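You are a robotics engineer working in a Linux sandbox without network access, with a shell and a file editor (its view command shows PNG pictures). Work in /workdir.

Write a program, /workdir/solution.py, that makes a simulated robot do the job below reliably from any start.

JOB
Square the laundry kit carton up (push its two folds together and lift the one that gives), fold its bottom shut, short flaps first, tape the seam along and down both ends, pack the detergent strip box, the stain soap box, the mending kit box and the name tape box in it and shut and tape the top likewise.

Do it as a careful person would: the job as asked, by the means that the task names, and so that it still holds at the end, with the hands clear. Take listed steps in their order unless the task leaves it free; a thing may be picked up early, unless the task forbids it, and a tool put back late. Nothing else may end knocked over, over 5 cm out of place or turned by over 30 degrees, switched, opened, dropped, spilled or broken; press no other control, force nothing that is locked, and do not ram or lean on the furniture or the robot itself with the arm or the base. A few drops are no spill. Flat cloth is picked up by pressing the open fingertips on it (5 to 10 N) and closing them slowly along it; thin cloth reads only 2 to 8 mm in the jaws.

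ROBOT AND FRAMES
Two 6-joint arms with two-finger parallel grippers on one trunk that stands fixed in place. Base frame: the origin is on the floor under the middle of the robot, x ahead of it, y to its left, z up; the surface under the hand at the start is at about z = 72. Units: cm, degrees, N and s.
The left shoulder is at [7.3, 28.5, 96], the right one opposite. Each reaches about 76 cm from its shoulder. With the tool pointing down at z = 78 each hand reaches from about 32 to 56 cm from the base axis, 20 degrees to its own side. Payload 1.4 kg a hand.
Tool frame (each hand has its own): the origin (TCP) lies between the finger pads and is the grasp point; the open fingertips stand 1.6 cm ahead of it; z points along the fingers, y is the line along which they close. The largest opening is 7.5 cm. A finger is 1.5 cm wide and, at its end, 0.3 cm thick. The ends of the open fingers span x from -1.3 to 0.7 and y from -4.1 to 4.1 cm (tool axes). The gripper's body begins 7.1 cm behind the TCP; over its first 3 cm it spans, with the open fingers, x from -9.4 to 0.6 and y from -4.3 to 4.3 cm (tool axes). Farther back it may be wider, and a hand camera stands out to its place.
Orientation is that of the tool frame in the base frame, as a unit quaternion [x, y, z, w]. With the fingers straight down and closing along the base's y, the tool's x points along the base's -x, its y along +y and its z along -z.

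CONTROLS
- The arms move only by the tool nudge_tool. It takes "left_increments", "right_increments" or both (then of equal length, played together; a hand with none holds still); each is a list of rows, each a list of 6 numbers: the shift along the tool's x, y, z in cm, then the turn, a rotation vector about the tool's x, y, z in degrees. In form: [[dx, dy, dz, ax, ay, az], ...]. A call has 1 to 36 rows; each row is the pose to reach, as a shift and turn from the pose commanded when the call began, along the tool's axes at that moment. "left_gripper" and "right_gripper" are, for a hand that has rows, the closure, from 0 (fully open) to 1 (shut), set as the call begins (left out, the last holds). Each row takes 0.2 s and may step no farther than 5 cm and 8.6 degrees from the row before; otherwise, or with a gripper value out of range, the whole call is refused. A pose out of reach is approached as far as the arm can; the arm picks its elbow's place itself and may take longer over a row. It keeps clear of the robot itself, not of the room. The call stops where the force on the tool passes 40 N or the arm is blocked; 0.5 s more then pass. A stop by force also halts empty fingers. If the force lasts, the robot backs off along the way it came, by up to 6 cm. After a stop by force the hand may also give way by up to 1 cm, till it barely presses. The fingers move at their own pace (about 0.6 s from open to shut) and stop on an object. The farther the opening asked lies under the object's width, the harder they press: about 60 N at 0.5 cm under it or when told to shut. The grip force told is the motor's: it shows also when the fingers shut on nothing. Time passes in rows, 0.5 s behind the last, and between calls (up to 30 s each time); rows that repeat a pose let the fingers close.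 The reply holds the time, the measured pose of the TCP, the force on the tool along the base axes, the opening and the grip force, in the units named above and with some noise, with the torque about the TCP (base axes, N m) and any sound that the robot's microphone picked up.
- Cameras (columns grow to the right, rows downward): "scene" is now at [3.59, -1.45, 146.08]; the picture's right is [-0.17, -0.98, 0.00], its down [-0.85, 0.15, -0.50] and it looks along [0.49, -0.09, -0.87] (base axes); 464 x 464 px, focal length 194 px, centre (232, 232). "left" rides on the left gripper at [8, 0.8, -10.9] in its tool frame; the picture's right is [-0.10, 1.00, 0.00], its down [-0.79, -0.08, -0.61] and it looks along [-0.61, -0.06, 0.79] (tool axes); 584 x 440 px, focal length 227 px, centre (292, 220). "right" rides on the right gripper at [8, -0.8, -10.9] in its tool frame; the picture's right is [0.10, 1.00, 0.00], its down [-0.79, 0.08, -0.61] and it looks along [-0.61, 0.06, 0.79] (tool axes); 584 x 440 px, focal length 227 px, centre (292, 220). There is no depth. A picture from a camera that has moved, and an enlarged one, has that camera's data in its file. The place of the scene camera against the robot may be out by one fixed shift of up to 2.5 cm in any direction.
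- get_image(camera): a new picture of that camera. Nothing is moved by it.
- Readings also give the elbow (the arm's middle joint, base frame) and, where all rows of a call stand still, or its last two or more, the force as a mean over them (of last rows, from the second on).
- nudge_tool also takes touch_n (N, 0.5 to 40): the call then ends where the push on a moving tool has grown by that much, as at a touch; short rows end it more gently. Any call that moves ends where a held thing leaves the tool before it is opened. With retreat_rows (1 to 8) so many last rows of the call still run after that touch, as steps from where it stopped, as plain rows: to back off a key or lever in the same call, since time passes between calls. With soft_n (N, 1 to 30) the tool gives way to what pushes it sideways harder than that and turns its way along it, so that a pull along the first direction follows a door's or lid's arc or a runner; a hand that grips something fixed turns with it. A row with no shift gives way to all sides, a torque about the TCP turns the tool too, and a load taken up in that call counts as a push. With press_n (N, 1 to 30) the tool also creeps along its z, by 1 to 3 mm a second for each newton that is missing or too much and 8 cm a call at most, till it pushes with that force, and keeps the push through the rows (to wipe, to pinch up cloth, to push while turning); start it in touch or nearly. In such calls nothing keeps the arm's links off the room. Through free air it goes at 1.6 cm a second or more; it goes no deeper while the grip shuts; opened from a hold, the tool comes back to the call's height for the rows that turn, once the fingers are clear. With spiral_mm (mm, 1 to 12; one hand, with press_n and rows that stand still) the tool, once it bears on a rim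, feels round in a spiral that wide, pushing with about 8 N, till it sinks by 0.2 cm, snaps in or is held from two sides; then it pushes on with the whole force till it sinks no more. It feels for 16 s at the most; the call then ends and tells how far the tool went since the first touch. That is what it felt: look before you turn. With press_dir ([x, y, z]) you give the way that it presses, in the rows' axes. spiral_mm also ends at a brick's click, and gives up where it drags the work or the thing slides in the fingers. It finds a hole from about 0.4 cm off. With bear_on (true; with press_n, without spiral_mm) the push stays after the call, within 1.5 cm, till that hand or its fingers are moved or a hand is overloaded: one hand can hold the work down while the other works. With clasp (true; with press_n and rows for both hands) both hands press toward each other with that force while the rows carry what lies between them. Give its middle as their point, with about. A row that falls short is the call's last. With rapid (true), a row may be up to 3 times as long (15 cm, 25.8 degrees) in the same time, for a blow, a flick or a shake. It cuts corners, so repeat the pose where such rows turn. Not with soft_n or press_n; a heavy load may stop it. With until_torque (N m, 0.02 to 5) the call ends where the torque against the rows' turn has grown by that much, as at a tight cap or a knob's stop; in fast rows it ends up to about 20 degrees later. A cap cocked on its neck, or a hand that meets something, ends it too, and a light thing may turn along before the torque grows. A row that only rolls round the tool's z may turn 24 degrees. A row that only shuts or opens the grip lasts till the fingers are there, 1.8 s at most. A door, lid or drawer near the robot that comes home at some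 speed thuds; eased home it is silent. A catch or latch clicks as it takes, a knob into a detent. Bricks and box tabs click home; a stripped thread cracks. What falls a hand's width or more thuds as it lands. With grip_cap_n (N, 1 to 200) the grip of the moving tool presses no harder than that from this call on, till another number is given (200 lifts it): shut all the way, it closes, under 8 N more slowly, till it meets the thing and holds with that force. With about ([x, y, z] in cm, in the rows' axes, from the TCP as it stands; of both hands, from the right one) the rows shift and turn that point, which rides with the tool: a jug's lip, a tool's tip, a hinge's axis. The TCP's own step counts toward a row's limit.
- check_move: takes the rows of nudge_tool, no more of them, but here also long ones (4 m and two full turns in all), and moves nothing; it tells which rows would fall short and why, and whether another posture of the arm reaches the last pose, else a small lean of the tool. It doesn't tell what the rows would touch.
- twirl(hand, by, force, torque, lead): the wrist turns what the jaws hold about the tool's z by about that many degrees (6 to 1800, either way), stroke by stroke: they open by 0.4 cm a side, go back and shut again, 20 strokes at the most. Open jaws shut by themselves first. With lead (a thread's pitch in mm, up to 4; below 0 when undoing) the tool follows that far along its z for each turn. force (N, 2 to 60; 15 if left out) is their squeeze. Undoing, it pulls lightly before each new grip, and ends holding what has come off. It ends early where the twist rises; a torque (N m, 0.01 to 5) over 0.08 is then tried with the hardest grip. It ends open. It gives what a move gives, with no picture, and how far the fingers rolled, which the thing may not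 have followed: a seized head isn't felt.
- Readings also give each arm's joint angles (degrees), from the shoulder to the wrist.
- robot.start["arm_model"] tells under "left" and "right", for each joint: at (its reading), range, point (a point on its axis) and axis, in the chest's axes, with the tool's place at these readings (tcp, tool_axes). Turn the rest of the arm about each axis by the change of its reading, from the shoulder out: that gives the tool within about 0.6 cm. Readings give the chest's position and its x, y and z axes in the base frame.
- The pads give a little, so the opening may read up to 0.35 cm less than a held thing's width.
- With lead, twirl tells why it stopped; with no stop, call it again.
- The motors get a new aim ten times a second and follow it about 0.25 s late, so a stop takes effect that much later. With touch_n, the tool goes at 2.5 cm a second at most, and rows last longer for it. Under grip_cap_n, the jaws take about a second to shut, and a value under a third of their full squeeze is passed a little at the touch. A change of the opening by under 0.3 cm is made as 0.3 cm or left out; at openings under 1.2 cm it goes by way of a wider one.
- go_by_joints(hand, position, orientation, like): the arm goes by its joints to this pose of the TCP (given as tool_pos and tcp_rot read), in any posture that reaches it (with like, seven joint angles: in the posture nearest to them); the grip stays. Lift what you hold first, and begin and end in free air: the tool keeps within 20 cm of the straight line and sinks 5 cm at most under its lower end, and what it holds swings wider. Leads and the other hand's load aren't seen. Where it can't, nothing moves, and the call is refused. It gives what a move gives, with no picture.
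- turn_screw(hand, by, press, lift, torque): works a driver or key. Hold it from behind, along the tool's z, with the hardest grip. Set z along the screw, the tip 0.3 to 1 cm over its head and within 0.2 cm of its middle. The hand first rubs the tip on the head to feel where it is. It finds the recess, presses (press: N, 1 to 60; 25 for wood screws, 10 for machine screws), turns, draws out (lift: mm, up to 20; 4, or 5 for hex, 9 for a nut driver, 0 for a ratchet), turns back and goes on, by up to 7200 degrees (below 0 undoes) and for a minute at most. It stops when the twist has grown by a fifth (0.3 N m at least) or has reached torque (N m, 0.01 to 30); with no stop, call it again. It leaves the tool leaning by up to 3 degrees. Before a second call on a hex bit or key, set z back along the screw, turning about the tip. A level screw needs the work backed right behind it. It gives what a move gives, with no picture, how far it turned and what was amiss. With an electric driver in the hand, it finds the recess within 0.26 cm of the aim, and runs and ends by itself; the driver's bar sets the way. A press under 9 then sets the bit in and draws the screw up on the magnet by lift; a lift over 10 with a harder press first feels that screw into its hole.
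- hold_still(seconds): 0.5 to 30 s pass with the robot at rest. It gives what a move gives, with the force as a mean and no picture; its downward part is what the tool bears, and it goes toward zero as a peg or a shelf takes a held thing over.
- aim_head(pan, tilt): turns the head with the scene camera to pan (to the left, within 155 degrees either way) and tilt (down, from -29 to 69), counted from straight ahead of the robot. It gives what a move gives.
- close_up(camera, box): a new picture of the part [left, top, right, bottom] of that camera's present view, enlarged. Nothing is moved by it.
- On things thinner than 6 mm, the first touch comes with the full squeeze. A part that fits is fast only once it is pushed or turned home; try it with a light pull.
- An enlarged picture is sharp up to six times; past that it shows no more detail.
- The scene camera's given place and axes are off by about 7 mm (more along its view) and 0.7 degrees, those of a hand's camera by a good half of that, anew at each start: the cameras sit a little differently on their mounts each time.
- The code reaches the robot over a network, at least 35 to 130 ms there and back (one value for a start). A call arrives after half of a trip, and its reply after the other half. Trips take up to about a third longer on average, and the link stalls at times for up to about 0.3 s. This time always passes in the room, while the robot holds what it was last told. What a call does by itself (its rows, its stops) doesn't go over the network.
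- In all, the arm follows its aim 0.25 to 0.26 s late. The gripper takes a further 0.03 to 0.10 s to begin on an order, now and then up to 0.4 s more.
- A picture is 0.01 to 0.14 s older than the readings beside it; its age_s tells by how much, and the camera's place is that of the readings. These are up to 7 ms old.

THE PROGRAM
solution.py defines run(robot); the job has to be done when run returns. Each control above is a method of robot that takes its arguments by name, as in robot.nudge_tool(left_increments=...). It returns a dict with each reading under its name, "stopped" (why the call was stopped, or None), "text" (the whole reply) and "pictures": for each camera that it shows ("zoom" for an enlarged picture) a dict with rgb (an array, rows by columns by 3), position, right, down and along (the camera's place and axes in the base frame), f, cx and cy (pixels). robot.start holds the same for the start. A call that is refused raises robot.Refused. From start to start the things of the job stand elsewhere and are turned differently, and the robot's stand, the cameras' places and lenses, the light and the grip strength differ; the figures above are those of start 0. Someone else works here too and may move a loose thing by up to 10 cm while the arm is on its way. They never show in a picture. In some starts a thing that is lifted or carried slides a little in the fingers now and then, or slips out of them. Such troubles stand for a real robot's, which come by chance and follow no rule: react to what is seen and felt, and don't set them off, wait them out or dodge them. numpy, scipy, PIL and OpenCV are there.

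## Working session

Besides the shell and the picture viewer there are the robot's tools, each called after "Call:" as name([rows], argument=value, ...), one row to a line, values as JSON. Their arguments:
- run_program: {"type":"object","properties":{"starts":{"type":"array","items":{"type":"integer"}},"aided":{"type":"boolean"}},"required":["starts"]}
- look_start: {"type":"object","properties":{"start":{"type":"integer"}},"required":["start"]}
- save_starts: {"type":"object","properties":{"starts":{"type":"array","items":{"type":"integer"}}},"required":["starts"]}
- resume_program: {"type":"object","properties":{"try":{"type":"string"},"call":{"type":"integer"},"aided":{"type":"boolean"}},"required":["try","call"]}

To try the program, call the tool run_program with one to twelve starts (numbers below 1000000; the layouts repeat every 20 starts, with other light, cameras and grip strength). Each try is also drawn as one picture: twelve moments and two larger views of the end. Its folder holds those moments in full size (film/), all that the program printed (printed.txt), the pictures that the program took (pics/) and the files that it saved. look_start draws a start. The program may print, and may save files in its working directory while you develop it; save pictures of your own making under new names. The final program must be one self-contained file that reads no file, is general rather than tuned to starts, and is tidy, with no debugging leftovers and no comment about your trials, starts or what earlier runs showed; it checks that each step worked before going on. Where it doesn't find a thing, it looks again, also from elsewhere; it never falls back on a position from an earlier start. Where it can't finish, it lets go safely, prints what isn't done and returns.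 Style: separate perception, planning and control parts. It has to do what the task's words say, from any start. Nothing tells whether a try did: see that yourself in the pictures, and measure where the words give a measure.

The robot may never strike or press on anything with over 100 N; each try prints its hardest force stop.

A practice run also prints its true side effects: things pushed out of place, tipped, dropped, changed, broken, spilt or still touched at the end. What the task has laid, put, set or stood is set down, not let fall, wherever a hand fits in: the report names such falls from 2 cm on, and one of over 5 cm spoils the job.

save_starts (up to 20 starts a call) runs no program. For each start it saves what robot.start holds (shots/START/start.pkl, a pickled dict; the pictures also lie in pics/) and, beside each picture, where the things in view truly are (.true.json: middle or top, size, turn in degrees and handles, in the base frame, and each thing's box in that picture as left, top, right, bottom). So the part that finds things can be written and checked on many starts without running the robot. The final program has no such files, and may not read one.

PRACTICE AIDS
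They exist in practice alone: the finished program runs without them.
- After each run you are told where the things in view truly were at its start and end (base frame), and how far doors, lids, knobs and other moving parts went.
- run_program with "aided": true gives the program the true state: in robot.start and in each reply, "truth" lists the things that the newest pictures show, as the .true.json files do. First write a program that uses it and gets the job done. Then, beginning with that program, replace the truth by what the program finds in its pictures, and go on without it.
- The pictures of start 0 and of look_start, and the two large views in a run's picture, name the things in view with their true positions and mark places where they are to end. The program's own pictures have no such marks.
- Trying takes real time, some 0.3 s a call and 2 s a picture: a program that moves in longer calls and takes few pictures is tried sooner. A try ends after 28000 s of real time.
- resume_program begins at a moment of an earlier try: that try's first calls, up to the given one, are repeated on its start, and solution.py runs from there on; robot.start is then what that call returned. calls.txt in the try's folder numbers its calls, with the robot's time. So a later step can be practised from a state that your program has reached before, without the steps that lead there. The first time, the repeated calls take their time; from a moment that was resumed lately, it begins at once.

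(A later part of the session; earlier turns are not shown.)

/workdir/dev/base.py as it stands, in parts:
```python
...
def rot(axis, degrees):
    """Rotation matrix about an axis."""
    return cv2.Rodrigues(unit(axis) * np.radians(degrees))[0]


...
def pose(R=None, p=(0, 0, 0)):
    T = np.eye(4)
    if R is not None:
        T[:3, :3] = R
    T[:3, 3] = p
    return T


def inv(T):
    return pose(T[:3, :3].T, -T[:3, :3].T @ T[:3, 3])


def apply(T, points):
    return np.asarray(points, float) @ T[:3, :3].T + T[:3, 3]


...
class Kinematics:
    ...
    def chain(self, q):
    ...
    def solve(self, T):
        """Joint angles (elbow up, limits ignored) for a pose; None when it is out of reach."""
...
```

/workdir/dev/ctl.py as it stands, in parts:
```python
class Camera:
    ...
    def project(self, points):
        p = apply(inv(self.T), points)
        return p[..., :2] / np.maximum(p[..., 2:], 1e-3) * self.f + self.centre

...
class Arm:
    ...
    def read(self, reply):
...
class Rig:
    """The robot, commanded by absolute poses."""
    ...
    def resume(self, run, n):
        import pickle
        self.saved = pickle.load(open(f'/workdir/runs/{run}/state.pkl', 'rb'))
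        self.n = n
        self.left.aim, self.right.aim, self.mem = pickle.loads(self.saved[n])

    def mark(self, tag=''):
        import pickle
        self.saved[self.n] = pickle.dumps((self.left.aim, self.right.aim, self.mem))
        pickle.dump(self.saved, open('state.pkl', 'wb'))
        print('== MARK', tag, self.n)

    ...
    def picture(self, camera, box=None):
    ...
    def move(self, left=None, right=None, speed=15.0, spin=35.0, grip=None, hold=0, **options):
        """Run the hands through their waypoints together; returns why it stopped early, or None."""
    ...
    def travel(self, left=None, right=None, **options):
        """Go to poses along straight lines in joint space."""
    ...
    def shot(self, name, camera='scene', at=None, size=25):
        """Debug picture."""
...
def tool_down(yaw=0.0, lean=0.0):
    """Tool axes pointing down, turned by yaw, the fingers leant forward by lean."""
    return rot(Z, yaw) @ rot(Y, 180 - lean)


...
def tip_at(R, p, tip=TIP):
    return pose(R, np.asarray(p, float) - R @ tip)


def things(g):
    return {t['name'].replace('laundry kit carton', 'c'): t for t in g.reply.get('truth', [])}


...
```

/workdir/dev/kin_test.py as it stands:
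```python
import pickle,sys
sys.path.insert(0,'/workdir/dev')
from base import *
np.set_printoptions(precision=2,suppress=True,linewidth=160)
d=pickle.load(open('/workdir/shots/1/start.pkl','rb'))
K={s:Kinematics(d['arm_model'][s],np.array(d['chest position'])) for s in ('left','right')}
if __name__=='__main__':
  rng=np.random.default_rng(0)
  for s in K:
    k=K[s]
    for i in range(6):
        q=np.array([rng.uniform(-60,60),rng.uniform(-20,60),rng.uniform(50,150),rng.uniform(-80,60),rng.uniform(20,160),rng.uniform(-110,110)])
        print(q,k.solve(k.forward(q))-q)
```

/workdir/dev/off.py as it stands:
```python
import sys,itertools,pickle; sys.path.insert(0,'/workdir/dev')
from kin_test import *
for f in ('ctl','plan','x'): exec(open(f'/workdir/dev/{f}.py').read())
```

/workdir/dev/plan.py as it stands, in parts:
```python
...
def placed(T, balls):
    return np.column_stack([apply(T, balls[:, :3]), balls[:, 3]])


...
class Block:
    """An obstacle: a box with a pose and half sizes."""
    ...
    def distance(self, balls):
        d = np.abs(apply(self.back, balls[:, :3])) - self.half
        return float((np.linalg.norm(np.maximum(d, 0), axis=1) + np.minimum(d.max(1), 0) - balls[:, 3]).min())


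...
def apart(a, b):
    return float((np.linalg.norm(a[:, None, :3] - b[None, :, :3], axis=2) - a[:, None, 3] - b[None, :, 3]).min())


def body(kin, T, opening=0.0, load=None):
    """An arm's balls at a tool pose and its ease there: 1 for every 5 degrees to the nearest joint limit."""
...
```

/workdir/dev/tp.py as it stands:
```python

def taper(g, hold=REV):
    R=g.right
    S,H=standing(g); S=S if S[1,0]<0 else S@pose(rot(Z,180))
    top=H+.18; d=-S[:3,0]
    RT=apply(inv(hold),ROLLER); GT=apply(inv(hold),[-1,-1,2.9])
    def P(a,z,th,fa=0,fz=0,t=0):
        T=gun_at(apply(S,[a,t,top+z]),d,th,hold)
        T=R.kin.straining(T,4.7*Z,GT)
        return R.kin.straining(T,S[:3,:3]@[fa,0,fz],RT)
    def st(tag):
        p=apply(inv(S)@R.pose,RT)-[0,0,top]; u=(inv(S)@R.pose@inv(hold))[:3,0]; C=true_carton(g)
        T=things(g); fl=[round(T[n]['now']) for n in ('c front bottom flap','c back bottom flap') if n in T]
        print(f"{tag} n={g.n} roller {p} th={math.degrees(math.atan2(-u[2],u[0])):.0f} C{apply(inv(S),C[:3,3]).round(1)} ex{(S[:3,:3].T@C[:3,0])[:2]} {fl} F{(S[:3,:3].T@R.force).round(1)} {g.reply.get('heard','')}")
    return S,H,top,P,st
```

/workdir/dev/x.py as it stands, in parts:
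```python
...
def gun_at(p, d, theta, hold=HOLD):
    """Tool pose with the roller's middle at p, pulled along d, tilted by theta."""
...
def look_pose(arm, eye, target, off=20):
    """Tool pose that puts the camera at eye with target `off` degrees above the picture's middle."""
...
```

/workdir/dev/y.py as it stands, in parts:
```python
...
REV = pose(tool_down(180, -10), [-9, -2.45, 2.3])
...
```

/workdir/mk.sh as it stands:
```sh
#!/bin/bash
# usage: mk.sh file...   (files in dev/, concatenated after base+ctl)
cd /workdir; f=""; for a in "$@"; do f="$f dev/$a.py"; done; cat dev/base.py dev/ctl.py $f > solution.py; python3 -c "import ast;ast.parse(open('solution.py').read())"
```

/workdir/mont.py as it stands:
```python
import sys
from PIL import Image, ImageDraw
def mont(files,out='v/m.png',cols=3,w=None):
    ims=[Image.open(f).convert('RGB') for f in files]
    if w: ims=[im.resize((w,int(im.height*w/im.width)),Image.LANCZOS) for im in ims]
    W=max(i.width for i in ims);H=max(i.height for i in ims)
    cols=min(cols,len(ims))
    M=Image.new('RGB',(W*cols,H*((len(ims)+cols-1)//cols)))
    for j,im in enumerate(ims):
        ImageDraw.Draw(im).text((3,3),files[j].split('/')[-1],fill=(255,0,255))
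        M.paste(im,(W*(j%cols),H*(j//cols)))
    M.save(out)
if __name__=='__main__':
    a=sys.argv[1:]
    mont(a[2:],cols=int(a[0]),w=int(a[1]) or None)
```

View /workdir/v/m.png

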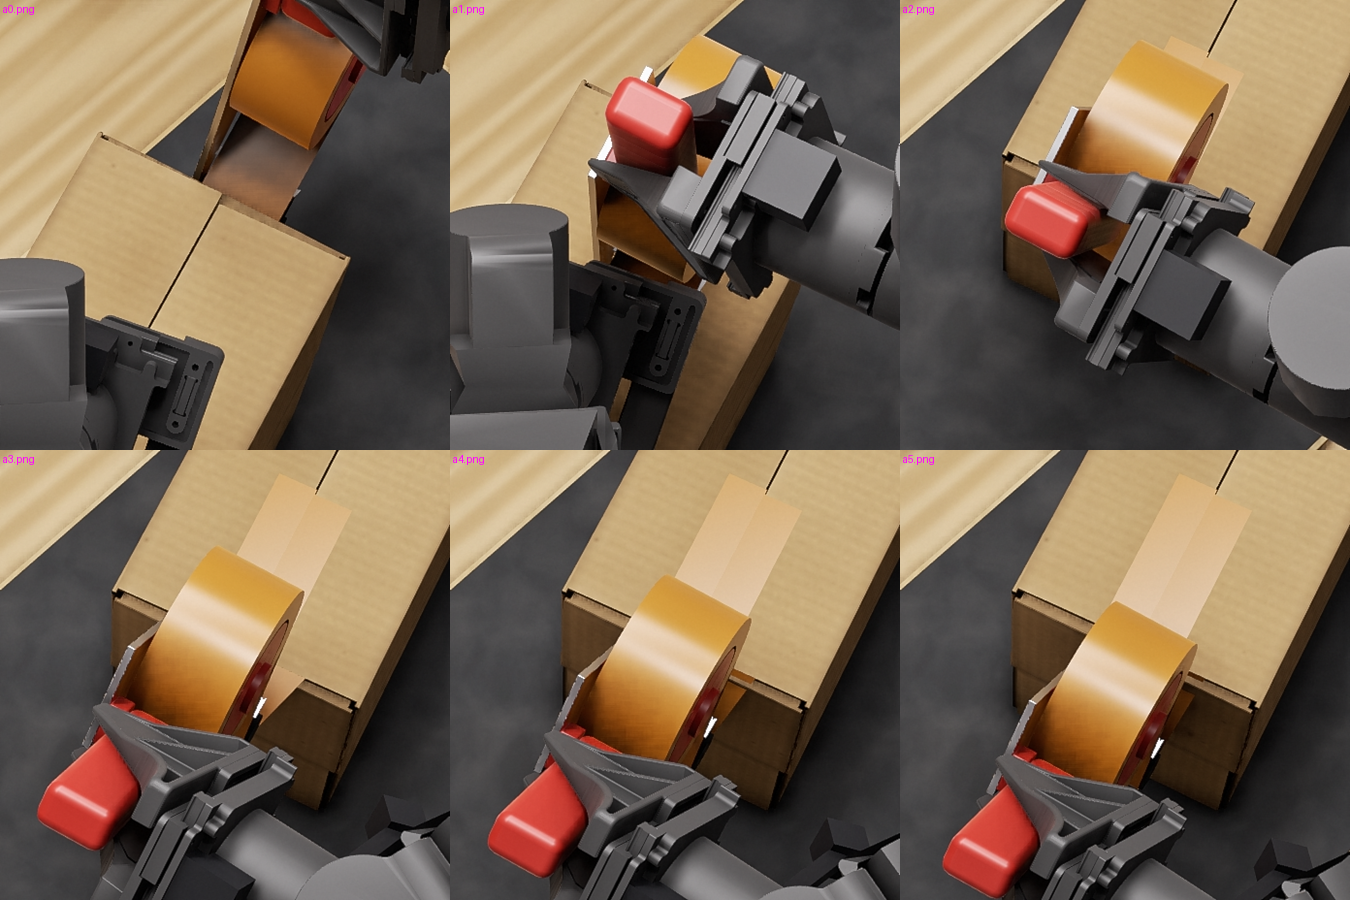

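```bash
cd /workdir; cat > dev/e24.py <<'EOF'
def hand_look(g,name,side,eye,at,size=22):
    arm=g.arms[side]; T=look_pose(arm,np.array(eye,float),at)
    g.travel(**{side:T},hold=2)
    c=g.picture(side); u=c.project(np.array(at,float)); h=c.f*size/2/np.linalg.norm(np.array(at)-c.T[:3,3])
    z=g.picture(side,[max(0,u[0]-h),max(0,u[1]-h),min(584,u[0]+h),min(440,u[1]+h)])
    cv2.imwrite(name+'.png',z.rgb[...,::-1])

def run(robot):
    g=Rig(robot); R=g.right; L=g.left; g.VERBOSE=False
    g.resume('058_start18',98)
    S,H,top,P,st=taper(g)
    sh=lambda n,a: g.shot(n,at=apply(S,[a,0,top-2]),size=26)
    sh('a0',6)
    for i,p in enumerate(((-13.3,-7.5,52,1,-2),(-13.3,-7.5,58,1,-2),(-13.6,-7.5,64,1,-2),(-14,-7.5,70,1,-2),(-14,-9,70,1,-2),(-19,-9,60))):
        g.move(right=P(*p),speed=3,spin=15,hold=1); st(str(p)); g.mark()
        if i in (1,3): sh(f'a{1+i//2}',-11)
    g.move(right=[P(-19,5,60),P(20,10,80)],speed=10); sh('a3',-8)
    hand_look(g,'a4','left',apply(S,[-30,8,24]),apply(S,[-11,0,15]))
    g.mark('cut')
EOF
./mk.sh plan x fl y tp e24
```

```text
(no output)
```

Call:
resume_program(try="058_start18", call=98, aided=true)

```text
start 18: the program ran to its end; ended at 338 s after 15 calls; force stops 0; side effects: lk gun is still touched; picture: runs/059_start18/film.png
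truly, at the start (base frame, cm): laundry kit carton middle [39.0, 2.3, 73.1], turned -91.0 degrees; detergent strip box middle [47.8, 25.2, 74.3], turned 122.0 degrees; laundry kit carton inside top [34.5, 2.4, 80.7], turned -91.0 degrees; stain soap box middle [35.4, 24.9, 74.4], turned 117.0 degrees; mending kit box middle [35.3, 35.8, 74.0], turned 173.0 degrees; name tape box middle [27.8, 27.0, 74.1], turned -94.0 degrees; laundry kit carton left bottom flap middle [30.5, 5.9, 73.7], turned to 0.0 degrees (shut 90.0, open 0.0); laundry kit carton front bottom flap middle [30.1, 2.4, 73.1], turned to 0.0 degrees (shut 90.0, open 0.0); laundry kit carton left wall middle [39.0, 5.8, 73.7], turned to 2.0 degrees (shut 90.0, open 0.0); laundry kit carton back bottom flap middle [29.9, -12.6, 74.0], turned to 0.0 degrees (shut 90.0, open 0.0); black work board middle [39.8, -6.2, 72.4], turned -91.0 degrees; laundry kit carton back wall middle [38.7, -12.7, 74.0], turned to 178.0 degrees (shut 90.0, open 0.0); laundry kit carton left top flap middle [47.5, 5.7, 73.7], turned to 0.0 degrees (shut 90.0, open 0.0); laundry kit carton front top flap middle [47.8, 2.2, 73.1], turned to 0.0 degrees (shut 90.0, open 0.0); laundry kit carton back top flap middle [47.6, -12.8, 74.0], turned to 0.0 degrees (shut 90.0, open 0.0)
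truly, at the end (base frame, cm): laundry kit carton middle [34.6, -16.1, 85.5], turned -70.0 degrees; detergent strip box middle [47.8, 25.2, 74.3], turned 122.0 degrees; laundry kit carton inside top [41.8, -13.4, 90.0], turned -70.0 degrees; stain soap box middle [35.3, 25.0, 74.4], turned 117.0 degrees; mending kit box middle [35.3, 35.8, 74.0], turned 173.0 degrees; name tape box middle [27.8, 27.0, 74.1], turned -94.0 degrees; red tape gun middle [47.1, -34.5, 116.4], turned -59.0 degrees; laundry kit carton left wall middle [38.0, -3.1, 85.5], turned to 88.7 degrees (shut 90.0, open 0.0); laundry kit carton left bottom flap middle [39.2, -6.7, 90.0], turned to 93.2 degrees (shut 90.0, open 0.0); laundry kit carton back bottom flap middle [45.5, -12.4, 90.6], turned to 90.5 degrees (shut 90.0, open 0.0); laundry kit carton left top flap middle [38.0, -3.2, 77.1], turned to 1.4 degrees (shut 90.0, open 0.0); laundry kit carton front bottom flap middle [38.2, -14.8, 90.6], turned to 90.4 degrees (shut 90.0, open 0.0); laundry kit carton back wall middle [49.1, -11.1, 85.5], turned to 91.3 degrees (shut 90.0, open 0.0); black work board middle [39.8, -6.2, 72.4], turned -91.0 degrees; laundry kit carton back top flap middle [49.1, -11.1, 76.7], turned to 0.4 degrees (shut 90.0, open 0.0); laundry kit carton right bottom flap middle [44.5, -20.5, 89.6], turned to 99.0 degrees (shut 90.0, open 0.0)
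truly, parts that move: laundry kit carton left bottom flap turns from 90 (shut) to 0 (open) degrees: 0 at the start, 0 to 93.2 on the way, 93.2 at the end; laundry kit carton front bottom flap turns from 90 (shut) to 0 (open) degrees: 0 at the start, 0 to 90.4 on the way, 90.4 at the end; laundry kit carton left wall turns from 90 (shut) to 0 (open) degrees: 2 at the start, 2 to 88.7 on the way, 88.7 at the end; laundry kit carton back bottom flap turns from 90 (shut) to 0 (open) degrees: 0 at the start, 0 to 90.5 on the way, 90.5 at the end; laundry kit carton back wall turns from 90 (shut) to 0 (open) degrees: 178 at the start, 91.3 to 178 on the way, 91.3 at the end; laundry kit carton left top flap turns from 90 (shut) to 0 (open) degrees: 0 at the start, 0 to 1.4 on the way, 1.4 at the end; laundry kit carton front top flap turns from 90 (shut) to 0 (open) degrees: 0 at the start, 0 to 2.3 on the way, 1.3 at the end; laundry kit carton back top flap turns from 90 (shut) to 0 (open) degrees: 0 at the start, 0 to 0.4 on the way, 0.4 at the end
(-13.3, -7.5, 52, 1, -2) n=101 roller [-13.12  -0.14  -6.78] th=52 C[ 0.   0.  12.6] ex[-0. -0.] [90, 90] F[ 0.   0.7 -4.6] 
== MARK  101
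(-13.3, -7.5, 58, 1, -2) n=102 roller [-12.78  -0.18  -6.8 ] th=58 C[ 0.   0.  12.6] ex[-0. -0.] [90, 90] F[-1.1  0.9 -4.3] 
== MARK  102
(-13.6, -7.5, 64, 1, -2) n=104 roller [-13.38   0.03  -6.85] th=64 C[ 0.1 -0.  12.6] ex[ 0. -0.] [90, 90] F[-2.7  0.8 -3.1] 
== MARK  104
(-14, -7.5, 70, 1, -2) n=105 roller [-13.97   0.03  -6.76] th=70 C[ 0.4 -0.  12.6] ex[ 0. -0.] [90, 90] F[-2.1  1.6 -1.6] 
== MARK  105
(-14, -9, 70, 1, -2) n=107 roller [-14.02  -0.1   -8.21] th=71 C[ 1.7 -0.  12.6] ex[ 0. -0.] [90, 90] F[-1.5 -0.2 -0.7] 
== MARK  107
(-19, -9, 60) n=108 roller [-19.53   0.4   -7.71] th=62 C[ 1.7 -0.  12.6] ex[ 0. -0.] [90, 90] F[ 1.6  0.2 -4.8] snap
== MARK  108
== MARK cut 113
```

```bash
cd /workdir; python3 mont.py 3 450 runs/059_start18/a?.png
```

```text
(no output)
```

View /workdir/v/m.png

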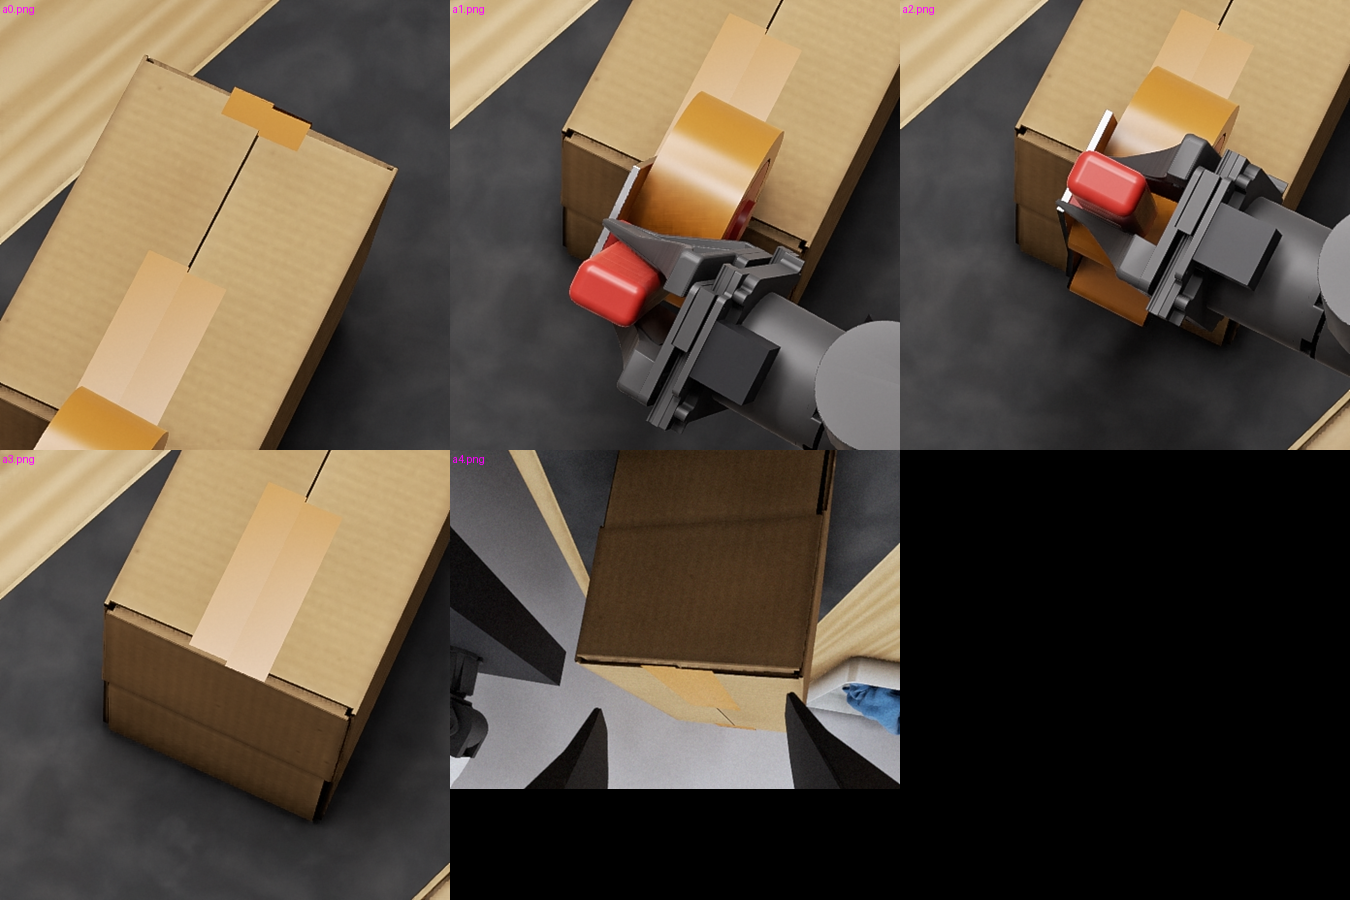

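```bash
cd /workdir; cat >> dev/tp.py <<'EOF'


def wrist_push(arm, point, loads=()):
    """The force that the tool exerts at a point, from how far the three soft wrist joints trail their command."""
    q, aim = arm.kin.solve(arm.pose), arm.kin.solve(arm.aim)
    _, points, axes = arm.kin.chain(q)
    lever = lambda p: np.cross(axes[3:], apply(arm.pose, p) - points[3:]) / 100
    torques = (aim - q)[3:] * arm.kin.STIFFNESS[3:] - sum(lever(p) @ f for f, p in loads)
    J = lever(point)
    return np.linalg.solve(J.T @ J + 0.03 ** 2 * np.eye(3), J.T @ torques), torques
EOF
python3 - <<'EOF'
s=open('/workdir/dev/tp.py').read()
s=s.replace('''F{(S[:3,:3].T@R.force).round(1)} {g.reply''','''f{(S[:3,:3].T@f).round(1)} tq{tq} {g.reply''').replace("        T=things(g); fl=","        f,tq=wrist_push(R,RT,[(4.7*Z,GT)])\n        T=things(g); fl=").replace(" ex{(S[:3,:3].T@C[:3,0])[:2]} {fl}"," tip{math.degrees((S[:3,:3].T@C[:3,0])[0]):.0f} {fl if min(fl+[90])<88 else ''}").replace("C{apply(inv(S),C[:3,3]).round(1)}","C{apply(inv(S),C[:3,3])[:2].round(1)}")
open('/workdir/dev/tp.py','w').write(s)
EOF
cat > dev/e25.py <<'EOF'
def run(robot):
    g=Rig(robot); R=g.right; L=g.left; g.VERBOSE=False
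    g.resume('059_start18',113)
    S,H,top,P,st=taper(g)
    sh=lambda n,a: g.shot(n,at=apply(S,[a,0,top-2]),size=34)
    g.travel(left=pose(tool_down(-30,35),[42,32,100]))
    mv=lambda *p,**k: g.move(right=P(*p,**k),speed=4,hold=1)
    print('ramp of force')
    g.move(right=P(9,4,60,t=5),hold=1); st('air')
    for i,a in enumerate(range(9,-6,-2)):
        mv(a,2.2-.6*i,60,t=5); st(f'{a} {2.2-.6*i:.1f}')
    mv(-5,5,60,t=5); st('up'); mv(-5,13,60,t=5); st('up')
    print('hops')
    g.move(right=P(9,4,60,t=-5),hold=1)
    a=9
    for hop in (1.5,2.5,3.5,0):
        mv(a,-1.3,60,t=-5); st('on'); mv(a-4,-1.3,60,t=-5); st('rolled'); a-=2.5+hop
        if hop: mv(a+hop,3,60,t=-5); mv(a,3,60,t=-5); st('hop')
    mv(-10,13,60,t=-5); st('up')
    print('steep')
    g.move(right=P(9,4,86),hold=1); mv(9,0,86); st('on'); mv(2,0,86); st('rolled'); mv(2,13,86); st('up')
    g.move(right=P(24,10,80)); sh('a0',0)
    g.mark('done')
EOF
./mk.sh plan x fl y tp e25
```

```text
(no output)
```

Call:
resume_program(try="059_start18", call=113, aided=true)

```text
start 18: the program ran to its end; ended at 408 s after 35 calls; force stops 0; side effects: lk gun is still touched; picture: runs/060_start18/film.png
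truly, at the start (base frame, cm): laundry kit carton middle [39.0, 2.3, 73.1], turned -91.0 degrees; detergent strip box middle [47.8, 25.2, 74.3], turned 122.0 degrees; laundry kit carton inside top [34.5, 2.4, 80.7], turned -91.0 degrees; stain soap box middle [35.4, 24.9, 74.4], turned 117.0 degrees; mending kit box middle [35.3, 35.8, 74.0], turned 173.0 degrees; name tape box middle [27.8, 27.0, 74.1], turned -94.0 degrees; laundry kit carton left bottom flap middle [30.5, 5.9, 73.7], turned to 0.0 degrees (shut 90.0, open 0.0); laundry kit carton front bottom flap middle [30.1, 2.4, 73.1], turned to 0.0 degrees (shut 90.0, open 0.0); laundry kit carton left wall middle [39.0, 5.8, 73.7], turned to 2.0 degrees (shut 90.0, open 0.0); laundry kit carton back bottom flap middle [29.9, -12.6, 74.0], turned to 0.0 degrees (shut 90.0, open 0.0); black work board middle [39.8, -6.2, 72.4], turned -91.0 degrees; laundry kit carton back wall middle [38.7, -12.7, 74.0], turned to 178.0 degrees (shut 90.0, open 0.0); laundry kit carton left top flap middle [47.5, 5.7, 73.7], turned to 0.0 degrees (shut 90.0, open 0.0); laundry kit carton front top flap middle [47.8, 2.2, 73.1], turned to 0.0 degrees (shut 90.0, open 0.0); laundry kit carton back top flap middle [47.6, -12.8, 74.0], turned to 0.0 degrees (shut 90.0, open 0.0)
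truly, at the end (base frame, cm): laundry kit carton middle [34.6, -16.1, 85.5], turned -70.0 degrees; detergent strip box middle [47.8, 25.2, 74.3], turned 122.0 degrees; laundry kit carton inside top [41.8, -13.4, 90.0], turned -70.0 degrees; stain soap box middle [35.3, 25.0, 74.4], turned 117.0 degrees; mending kit box middle [35.3, 35.8, 74.0], turned 173.0 degrees; name tape box middle [27.8, 27.0, 74.1], turned -94.0 degrees; red tape gun middle [49.6, -39.6, 115.9], turned -60.0 degrees; laundry kit carton right bottom flap middle [44.5, -20.5, 89.6], turned to 98.9 degrees (shut 90.0, open 0.0); laundry kit carton right wall middle [45.7, -24.1, 85.5], turned to 88.7 degrees (shut 90.0, open 0.0); laundry kit carton left wall middle [38.0, -3.1, 85.5], turned to 88.7 degrees (shut 90.0, open 0.0); laundry kit carton back bottom flap middle [45.5, -12.4, 90.6], turned to 90.5 degrees (shut 90.0, open 0.0); laundry kit carton front bottom flap middle [38.2, -14.8, 90.6], turned to 90.4 degrees (shut 90.0, open 0.0); laundry kit carton left bottom flap middle [39.2, -6.7, 90.0], turned to 93.2 degrees (shut 90.0, open 0.0); laundry kit carton left top flap middle [38.1, -3.2, 77.1], turned to 1.3 degrees (shut 90.0, open 0.0); laundry kit carton back wall middle [49.1, -11.1, 85.5], turned to 91.3 degrees (shut 90.0, open 0.0)
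truly, parts that move: laundry kit carton left bottom flap turns from 90 (shut) to 0 (open) degrees: 0 at the start, 0 to 93.2 on the way, 93.2 at the end; laundry kit carton front bottom flap turns from 90 (shut) to 0 (open) degrees: 0 at the start, 0 to 90.4 on the way, 90.4 at the end; laundry kit carton left wall turns from 90 (shut) to 0 (open) degrees: 2 at the start, 2 to 88.7 on the way, 88.7 at the end; laundry kit carton back bottom flap turns from 90 (shut) to 0 (open) degrees: 0 at the start, 0 to 90.5 on the way, 90.5 at the end; laundry kit carton back wall turns from 90 (shut) to 0 (open) degrees: 178 at the start, 91.3 to 178 on the way, 91.3 at the end; laundry kit carton left top flap turns from 90 (shut) to 0 (open) degrees: 0 at the start, 0 to 1.4 on the way, 1.3 at the end; laundry kit carton front top flap turns from 90 (shut) to 0 (open) degrees: 0 at the start, 0 to 2.3 on the way, 1.2 at the end; laundry kit carton back top flap turns from 90 (shut) to 0 (open) degrees: 0 at the start, 0 to 0.4 on the way, 0.4 at the end
3 2.38] th=62 C[-0.  0.] tip0  f[ 0.4 -0.7  2. ] tq[-0.24  0.28 -0.2 ] 
7 1.6 n=117 roller [6.94 5.01 1.99] th=61 C[0. 0.] tip0  f[ 0.1 -0.9  1.9] tq[-0.17  0.25 -0.12] 
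5 1.0 n=118 roller [5.1  4.85 1.41] th=61 C[0. 0.] tip0  f[-0.3 -1.3  3.1] tq[-0.33  0.3  -0.08] 
3 0.4 n=119 roller [3.19 5.05 0.85] th=61 C[0. 0.] tip0  f[-0.2 -1.2  2.1] tq[-0.13  0.24 -0.04] 
1 -0.2 n=120 roller [1.19 4.94 0.21] th=61 C[0. 0.] tip0  f[-0.6 -1.9  3.9] tq[-0.33  0.37 -0.04] 
-1 -0.8 n=121 roller [-0.67  5.4   0.22] th=60 C[0. 0.] tip0  f[-0.5 -2.1  2.1] tq[0.04 0.29 0.04] 
-3 -1.4 n=122 roller [-2.54  5.82  0.25] th=60 C[0. 0.] tip0  f[-0.7 -2.4  1.2] tq[0.23 0.24 0.13] 
-5 -2.0 n=123 roller [-4.25  6.1   0.23] th=60 C[0. 0.] tip0  f[-1.  -2.5 -0.4] tq[0.44 0.11 0.3 ] 
up n=124 roller [-4.7   5.4   5.89] th=61 C[0. 0.] tip0  f[-0.4 -1.5  1.9] tq[-0.04  0.23 -0.  ] 
up n=125 roller [-4.38  5.06 14.  ] th=61 C[-0. -0.] tip-0  f[-0.4 -1.8  2.3] tq[-0.05  0.29 -0.01] 
hops
on n=127 roller [ 9.12 -3.76  0.18] th=61 C[-0.  0.] tip0  f[ 0.1 -2.4 -0.4] tq[0.66 0.31 0.04] 
rolled n=128 roller [ 5.7  -4.    0.27] th=60 C[-0.  0.] tip-0  f[-1.  -3.1  0.4] tq[0.52 0.25 0.24] 
hop n=130 roller [ 5.23 -4.98  3.3 ] th=61 C[-0.  0.] tip-0  f[-0.6 -2.6  4. ] tq[-0.18  0.47 -0.04] 
on n=131 roller [ 5.18 -3.98  0.26] th=61 C[-0.  0.] tip-0  f[-0.4 -2.4  0.4] tq[0.42 0.26 0.1 ] 
rolled n=132 roller [ 1.75 -4.1   0.33] th=59 C[-0.  0.] tip-0  f[-1.  -2.3 -1. ] tq[0.5  0.06 0.33] 
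hop n=134 roller [-0.   -4.83  3.41] th=61 C[-0.  0.] tip-0  f[-0.3 -1.7  2.6] tq[-0.08  0.34 -0.06] 
on n=135 roller [ 0.12 -3.98  0.33] th=61 C[-0.  0.] tip-0  f[-0.6 -2.8  0.6] tq[0.38 0.26 0.15] 
rolled n=136 roller [-3.07 -4.29  0.4 ] th=59 C[-0.  0.] tip-0  f[-1.  -2.2 -1.9] tq[ 0.45 -0.05  0.41] 
hop n=138 roller [-5.97 -4.8   3.68] th=61 C[-0.  0.] tip-0  f[-0.4 -1.6  2.3] tq[-0.07  0.29 -0.02] 
on n=139 roller [-5.87 -4.12  0.44] th=61 C[-0.  0.] tip-0  f[-0.5 -2.  -1.3] tq[0.42 0.04 0.23] 
rolled n=140 roller [-9.27 -4.33  0.5 ] th=60 C[-0.  0.] tip-0  f[-0.6 -1.4 -3.2] tq[ 0.41 -0.19  0.39] 
up n=141 roller [-9.48 -4.89 13.87] th=61 C[-0. -0.] tip-0  f[-0.3 -1.7  1.6] tq[0.04 0.27 0.02] 
steep
on n=143 roller [8.76 0.23 0.24] th=87 C[-0.  0.] tip0  f[ 1.3 -0.4 -1.1] tq[ 0.25  0.45 -0.19] 
rolled n=144 roller [1.77 0.16 0.36] th=87 C[-0.  0.] tip0  f[ 1.2  0.4 -1.2] tq[ 0.18  0.47 -0.16] 
up n=145 roller [ 2.25  0.15 13.46] th=88 C[-0.  0.] tip-0  f[ 1.6  0.7 -1.8] tq[ 0.22  0.66 -0.17] 
== MARK done 148
```

View /workdir/runs/060_start18/a0.png

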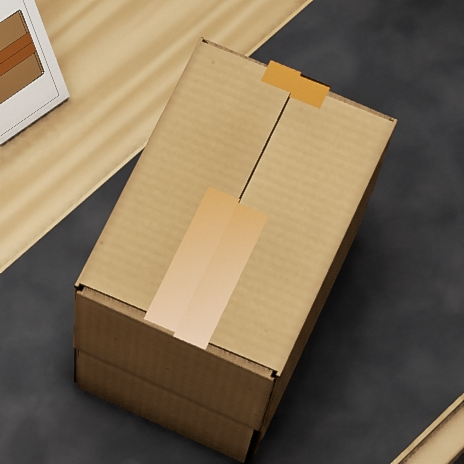

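```bash
cd /workdir; sed -i 's/ f{(S\[:3,:3\].T@f).round(1)} tq{tq}/ f{(S[:3,:3].T@f).round(1)}/' dev/tp.py; cat > dev/e25.py <<'EOF'
def run(robot):
    g=Rig(robot); R=g.right; L=g.left; g.VERBOSE=False
    g.resume('059_start18',113)
    S,H,top,P,st=taper(g)
    sh=lambda n,a: g.shot(n,at=apply(S,[a,0,top-2]),size=34)
    g.travel(left=pose(tool_down(-30,35),[42,32,100]))
    mv=lambda *p,**k: g.move(right=P(*p,**k),speed=4,hold=1)
    print('ramp of force')
    g.move(right=P(9,4,60,t=4.5),hold=1)
    for i,a in enumerate(range(9,-8,-2)):
        mv(a,.3,60,0,-3-i,t=4.5); st(f'{a} {3+i}')
    mv(-7,13,60,t=5); st('up')
    print('hops')
    g.move(right=P(9,4,60,t=-4.5),hold=1)
    a=9
    for hop in (2,3.5,0):
        mv(a,.3,60,t=-4.5); mv(a,.3,60,0,-10,t=-4.5); mv(a-4,.3,60,0,-10,t=-4.5); st('rolled'); mv(a-4,1,60,t=-4.5); a-=4+hop
        if hop: mv(a+hop,3,60,t=-4.5); mv(a,3,60,t=-4.5); st('hop')
    mv(-10,13,60,t=-5); st('up')
    print('steep')
    g.move(right=P(8,4,86),hold=1); mv(8,.3,86,0,-10); st('on'); mv(3,.3,86,0,-10); st('rolled'); mv(3,13,86); st('up')
    g.move(right=P(24,10,80)); sh('a0',0)
    g.mark('done')
EOF
./mk.sh plan x fl y tp e25
```

```text
(no output)
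```

Call:
resume_program(try="059_start18", call=113, aided=true)

```text
start 18: the program ran to its end; ended at 412 s after 37 calls; force stops 0; side effects: lk gun is still touched; picture: runs/061_start18/film.png
truly, at the start (base frame, cm): laundry kit carton middle [39.0, 2.3, 73.1], turned -91.0 degrees; detergent strip box middle [47.8, 25.2, 74.3], turned 122.0 degrees; laundry kit carton inside top [34.5, 2.4, 80.7], turned -91.0 degrees; stain soap box middle [35.4, 24.9, 74.4], turned 117.0 degrees; mending kit box middle [35.3, 35.8, 74.0], turned 173.0 degrees; name tape box middle [27.8, 27.0, 74.1], turned -94.0 degrees; laundry kit carton left bottom flap middle [30.5, 5.9, 73.7], turned to 0.0 degrees (shut 90.0, open 0.0); laundry kit carton front bottom flap middle [30.1, 2.4, 73.1], turned to 0.0 degrees (shut 90.0, open 0.0); laundry kit carton left wall middle [39.0, 5.8, 73.7], turned to 2.0 degrees (shut 90.0, open 0.0); laundry kit carton back bottom flap middle [29.9, -12.6, 74.0], turned to 0.0 degrees (shut 90.0, open 0.0); black work board middle [39.8, -6.2, 72.4], turned -91.0 degrees; laundry kit carton back wall middle [38.7, -12.7, 74.0], turned to 178.0 degrees (shut 90.0, open 0.0); laundry kit carton left top flap middle [47.5, 5.7, 73.7], turned to 0.0 degrees (shut 90.0, open 0.0); laundry kit carton front top flap middle [47.8, 2.2, 73.1], turned to 0.0 degrees (shut 90.0, open 0.0); laundry kit carton back top flap middle [47.6, -12.8, 74.0], turned to 0.0 degrees (shut 90.0, open 0.0)
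truly, at the end (base frame, cm): laundry kit carton middle [34.7, -16.0, 85.5], turned -70.0 degrees; detergent strip box middle [47.8, 25.2, 74.3], turned 122.0 degrees; laundry kit carton inside top [41.9, -13.4, 90.0], turned -70.0 degrees; stain soap box middle [35.3, 25.0, 74.4], turned 117.0 degrees; mending kit box middle [35.3, 35.8, 74.0], turned 173.0 degrees; name tape box middle [27.8, 27.0, 74.1], turned -94.0 degrees; red tape gun middle [49.3, -39.6, 115.9], turned -73.0 degrees; laundry kit carton right bottom flap middle [44.5, -20.5, 89.6], turned to 98.9 degrees (shut 90.0, open 0.0); laundry kit carton right wall middle [45.8, -24.0, 85.5], turned to 88.7 degrees (shut 90.0, open 0.0); laundry kit carton left wall middle [38.1, -3.0, 85.5], turned to 88.7 degrees (shut 90.0, open 0.0); laundry kit carton back bottom flap middle [45.6, -12.4, 90.6], turned to 90.5 degrees (shut 90.0, open 0.0); laundry kit carton front bottom flap middle [38.2, -14.7, 90.6], turned to 90.4 degrees (shut 90.0, open 0.0); laundry kit carton left bottom flap middle [39.3, -6.6, 90.0], turned to 93.2 degrees (shut 90.0, open 0.0); laundry kit carton left top flap middle [38.1, -3.1, 77.1], turned to 1.3 degrees (shut 90.0, open 0.0); laundry kit carton back wall middle [49.2, -11.1, 85.5], turned to 91.3 degrees (shut 90.0, open 0.0)
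truly, parts that move: laundry kit carton left bottom flap turns from 90 (shut) to 0 (open) degrees: 0 at the start, 0 to 93.2 on the way, 93.2 at the end; laundry kit carton front bottom flap turns from 90 (shut) to 0 (open) degrees: 0 at the start, 0 to 90.4 on the way, 90.4 at the end; laundry kit carton left wall turns from 90 (shut) to 0 (open) degrees: 2 at the start, 2 to 88.7 on the way, 88.7 at the end; laundry kit carton back bottom flap turns from 90 (shut) to 0 (open) degrees: 0 at the start, 0 to 90.5 on the way, 90.5 at the end; laundry kit carton back wall turns from 90 (shut) to 0 (open) degrees: 178 at the start, 91.3 to 178 on the way, 91.3 at the end; laundry kit carton left top flap turns from 90 (shut) to 0 (open) degrees: 0 at the start, 0 to 1.4 on the way, 1.3 at the end; laundry kit carton front top flap turns from 90 (shut) to 0 (open) degrees: 0 at the start, 0 to 1.3 on the way, 0.4 at the end; laundry kit carton back top flap turns from 90 (shut) to 0 (open) degrees: 0 at the start, 0 to 1.1 on the way, 1.1 at the end
ramp of force
9 3 n=116 roller [ 8.44  4.16 -0.01] th=62 C[-0.  0.] tip0  f[ 0.  -2.4  1. ] 
7 4 n=117 roller [6.7  4.23 0.03] th=62 C[0. 0.] tip0  f[-0.4 -2.5 -0.3] 
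5 5 n=118 roller [4.74 4.15 0.04] th=62 C[0. 0.] tip0  f[-0.7 -3.  -0.3] 
3 6 n=119 roller [2.78 4.15 0.02] th=62 C[0. 0.] tip0  f[-0.9 -3.1 -0.2] 
1 7 n=120 roller [0.74 4.09 0.03] th=62 C[0. 0.] tip0  f[-1.  -2.5 -1.8] 
-1 8 n=121 roller [-1.26  4.14  0.03] th=62 C[0. 0.] tip0  f[-1.2 -3.3 -1.4] 
-3 9 n=122 roller [-2.94  4.11  0.04] th=61 C[0. 0.] tip0  f[-1.6 -3.9 -2.7] 
-5 10 n=123 roller [-4.89  4.02  0.05] th=61 C[0. 0.] tip0  f[-1.7 -3.5 -3.3] 
-7 11 n=124 roller [-7.05  4.04  0.08] th=62 C[0. 0.] tip0  f[-1.9 -4.  -3. ] 
up n=125 roller [-6.74  5.08 13.89] th=62 C[-0. -0.] tip-0  f[ 0.1 -1.5  2.1] 
hops
rolled n=129 roller [ 4.91 -4.63  0.06] th=61 C[-0.1  0.1] tip-0  f[-1.7 -4.7 -4.5] 
hop n=132 roller [ 3.08 -4.52  3.41] th=61 C[-0.1  0.1] tip-0  f[-0.4 -1.5  2.6] 
rolled n=135 roller [-1.19 -4.69  0.15] th=62 C[-0.1  0.1] tip-0  f[-1.7 -3.9 -3.1] 
hop n=138 roller [-4.3  -4.49  3.57] th=61 C[-0.1  0.1] tip-0  f[-0.7 -1.8  3.1] 
rolled n=141 roller [-8.75 -4.81  0.28] th=62 C[-0.1  0.1] tip-0  f[-1.7 -2.3 -2.4] 
up n=143 roller [-9.75 -4.94 13.84] th=61 C[-0.1  0.1] tip-0  f[-0.3 -1.7  2.6] 
steep
on n=145 roller [ 7.56 -0.26 -0.16] th=88 C[-0.   0.1] tip0  f[ 1.3 -5.4 -5.2] 
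rolled n=146 roller [ 3.47 -0.08 -0.18] th=86 C[-0.   0.1] tip0  f[ 0.9 -5.  -5.2] rip
up n=147 roller [ 3.16  0.22 13.43] th=88 C[-0.1  0.1] tip-0  f[ 1.6  0.5 -1.8] rip, snap
== MARK done 150
```

View /workdir/runs/061_start18/a0.png

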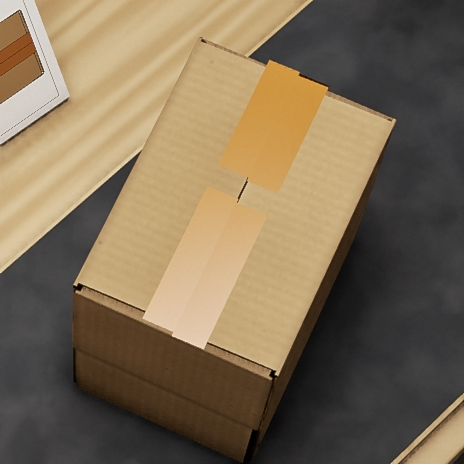

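```bash
cd /workdir; cat >> dev/tp.py <<'EOF'

GUN = np.array([[-17.5,-2.45,2.9,1.9],[-14,-2.45,2.9,1.9],[-10.5,-2.45,2.9,1.9],[-6,-3.5,1,2.2],[11,-6,1.5,1.6],[11,-6,4.3,1.6],[5,-4,1.2,2.5],[5,-4,4.3,2.0],[9.5,-3,2.9,2]]+
               [[3*math.cos(a),3*math.sin(a),2.9,3.4] for a in np.radians(range(0,360,60))])
EOF
cat > dev/s_hold.py <<'EOF'
exec(open('/workdir/dev/off.py').read())
for f in ('y','tp'): exec(open(f'/workdir/dev/{f}.py').read())
kr,kl=K['right'],K['left']
PATH=((-5,1.25,56),(-11,1.25,48),(-12.6,-1,43),(-12.6,-5.5,43))
for c,az in (((41,-12),-75),((41,-18),-75),((38,-18),-75),((41,-18),-60),((41,-10),-60),((41,-18),-90),((35,-24),-75),((44,-12),-65)):
  S=pose(rot(Z,az),[*c,72.9]); out=[]
  for top in (17.86,10.46):
    hold=REV; load=placed(inv(hold),GUN)
    B=[body(kr,gun_at(apply(S,[a,0,top+z]),-S[:3,0],th,hold),2.2,load) for a,z,th in PATH]
    blk=Block(S@pose(None,[0,0,top/2]),[11.3,7.85,top/2])
    best=[]
    for a,t in ((-8,6),(-4,6),(0,6),(0,3),(5,5),(5,0),(9,3)):
      for yaw in range(-130,-19,15):
        for lean in (10,25,40,55,70):
            T=tip_at(tool_down(yaw,lean),apply(S,[a,t,top]))
            b,e=body(kl,T)
            if b is None or e<1: continue
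            d=min(apart(b,x[0]) for x in B)
            if blk.distance(b[4:])<0: continue
            best.append((round(min(d,e*3),1),a,t,yaw,lean))
    out.append((round(min(x[1] for x in B)*5),sorted(best)[-2:]))
  print(c,az,out)
EOF
python3 dev/s_hold.py | sed 's/np.float64//g'
cat > dev/e25.py <<'EOF'
def run(robot):
    g=Rig(robot); R=g.right; L=g.left; g.VERBOSE=False
    g.resume('059_start18',113)
    S,H,top,P,st=taper(g)
    sh=lambda n,a: g.shot(n,at=apply(S,[a,0,top-2]),size=34)
    g.travel(left=pose(tool_down(-30,35),[42,32,100]))
    mv=lambda *p,**k: g.move(right=P(*p,**k),speed=4,hold=1)
    print('ramp of force')
    g.move(right=P(8,4,60),hold=1)
    for i,a in enumerate(range(8,1,-1)):
        mv(a,.3,60,0,-1.5-i); st(f'{a} {1.5+i}')
    mv(2,13,60); st('up')
    print('wall')
    g.move(right=[P(-16,8,45),P(-16,-.5,43)],hold=1)
    for p in ((-14,-.5,43),(-13,-.5,43),(-12,-.5,43),(-11,-.5,43),(-11,-2,43),(-11,-4,43),(-11,-6,43),(-16,-6,43)):
        mv(*p); st(str(p))
    g.move(right=[P(-19,8,60),P(24,10,80)]); st('away'); sh('a0',0)
    g.mark('done')
EOF
./mk.sh plan x fl y tp e25
```

```text
(41, -12) -75 [(23, [(-2.6, -8, 6, -100, 40), (-2.2, -8, 6, -100, 70)]), (23, [(-1.1, -4, 6, -100, 55), (-0.7, -8, 6, -100, 40)])]
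(41, -18) -75 [(25, [(-2.4, -8, 6, -100, 70), (-2.2, -8, 6, -100, 55)]), (25, [(-0.9, -8, 6, -115, 70), (-0.5, -8, 6, -100, 70)])]
(38, -18) -75 [(21, [(-1.6, -8, 6, -100, 70), (-0.8, -8, 6, -115, 70)]), (21, [(1.0, -8, 6, -115, 55), (1.4, -8, 6, -115, 70)])]
(41, -18) -60 [(34, [(2.8, -4, 6, -100, 70), (3.2, -8, 6, -115, 70)]), (28, [(2.8, -4, 6, -100, 70), (3.5, -8, 6, -115, 70)])]
(41, -10) -60 [(32, [(1.4, -8, 6, -100, 55), (2.8, -8, 6, -100, 70)]), (32, [(2.8, -8, 6, -100, 70), (2.8, -4, 6, -100, 70)])]
(41, -18) -90 [(17, [(-4.3, 0, 3, -55, 55), (-4.1, 5, 0, -25, 70)]), (17, [(-3.8, -8, 6, -70, 40), (-3.7, -8, 6, -85, 40)])]
(35, -24) -75 [(19, [(0.8, -8, 6, -115, 55), (1.9, -8, 6, -115, 70)]), (19, [(1.6, -8, 6, -115, 55), (2.8, -8, 6, -115, 70)])]
(44, -12) -65 [(33, [(-0.6, -4, 6, -100, 70), (0.7, -8, 6, -100, 70)]), (33, [(0.8, -8, 6, -100, 55), (1.7, -8, 6, -100, 70)])]
```

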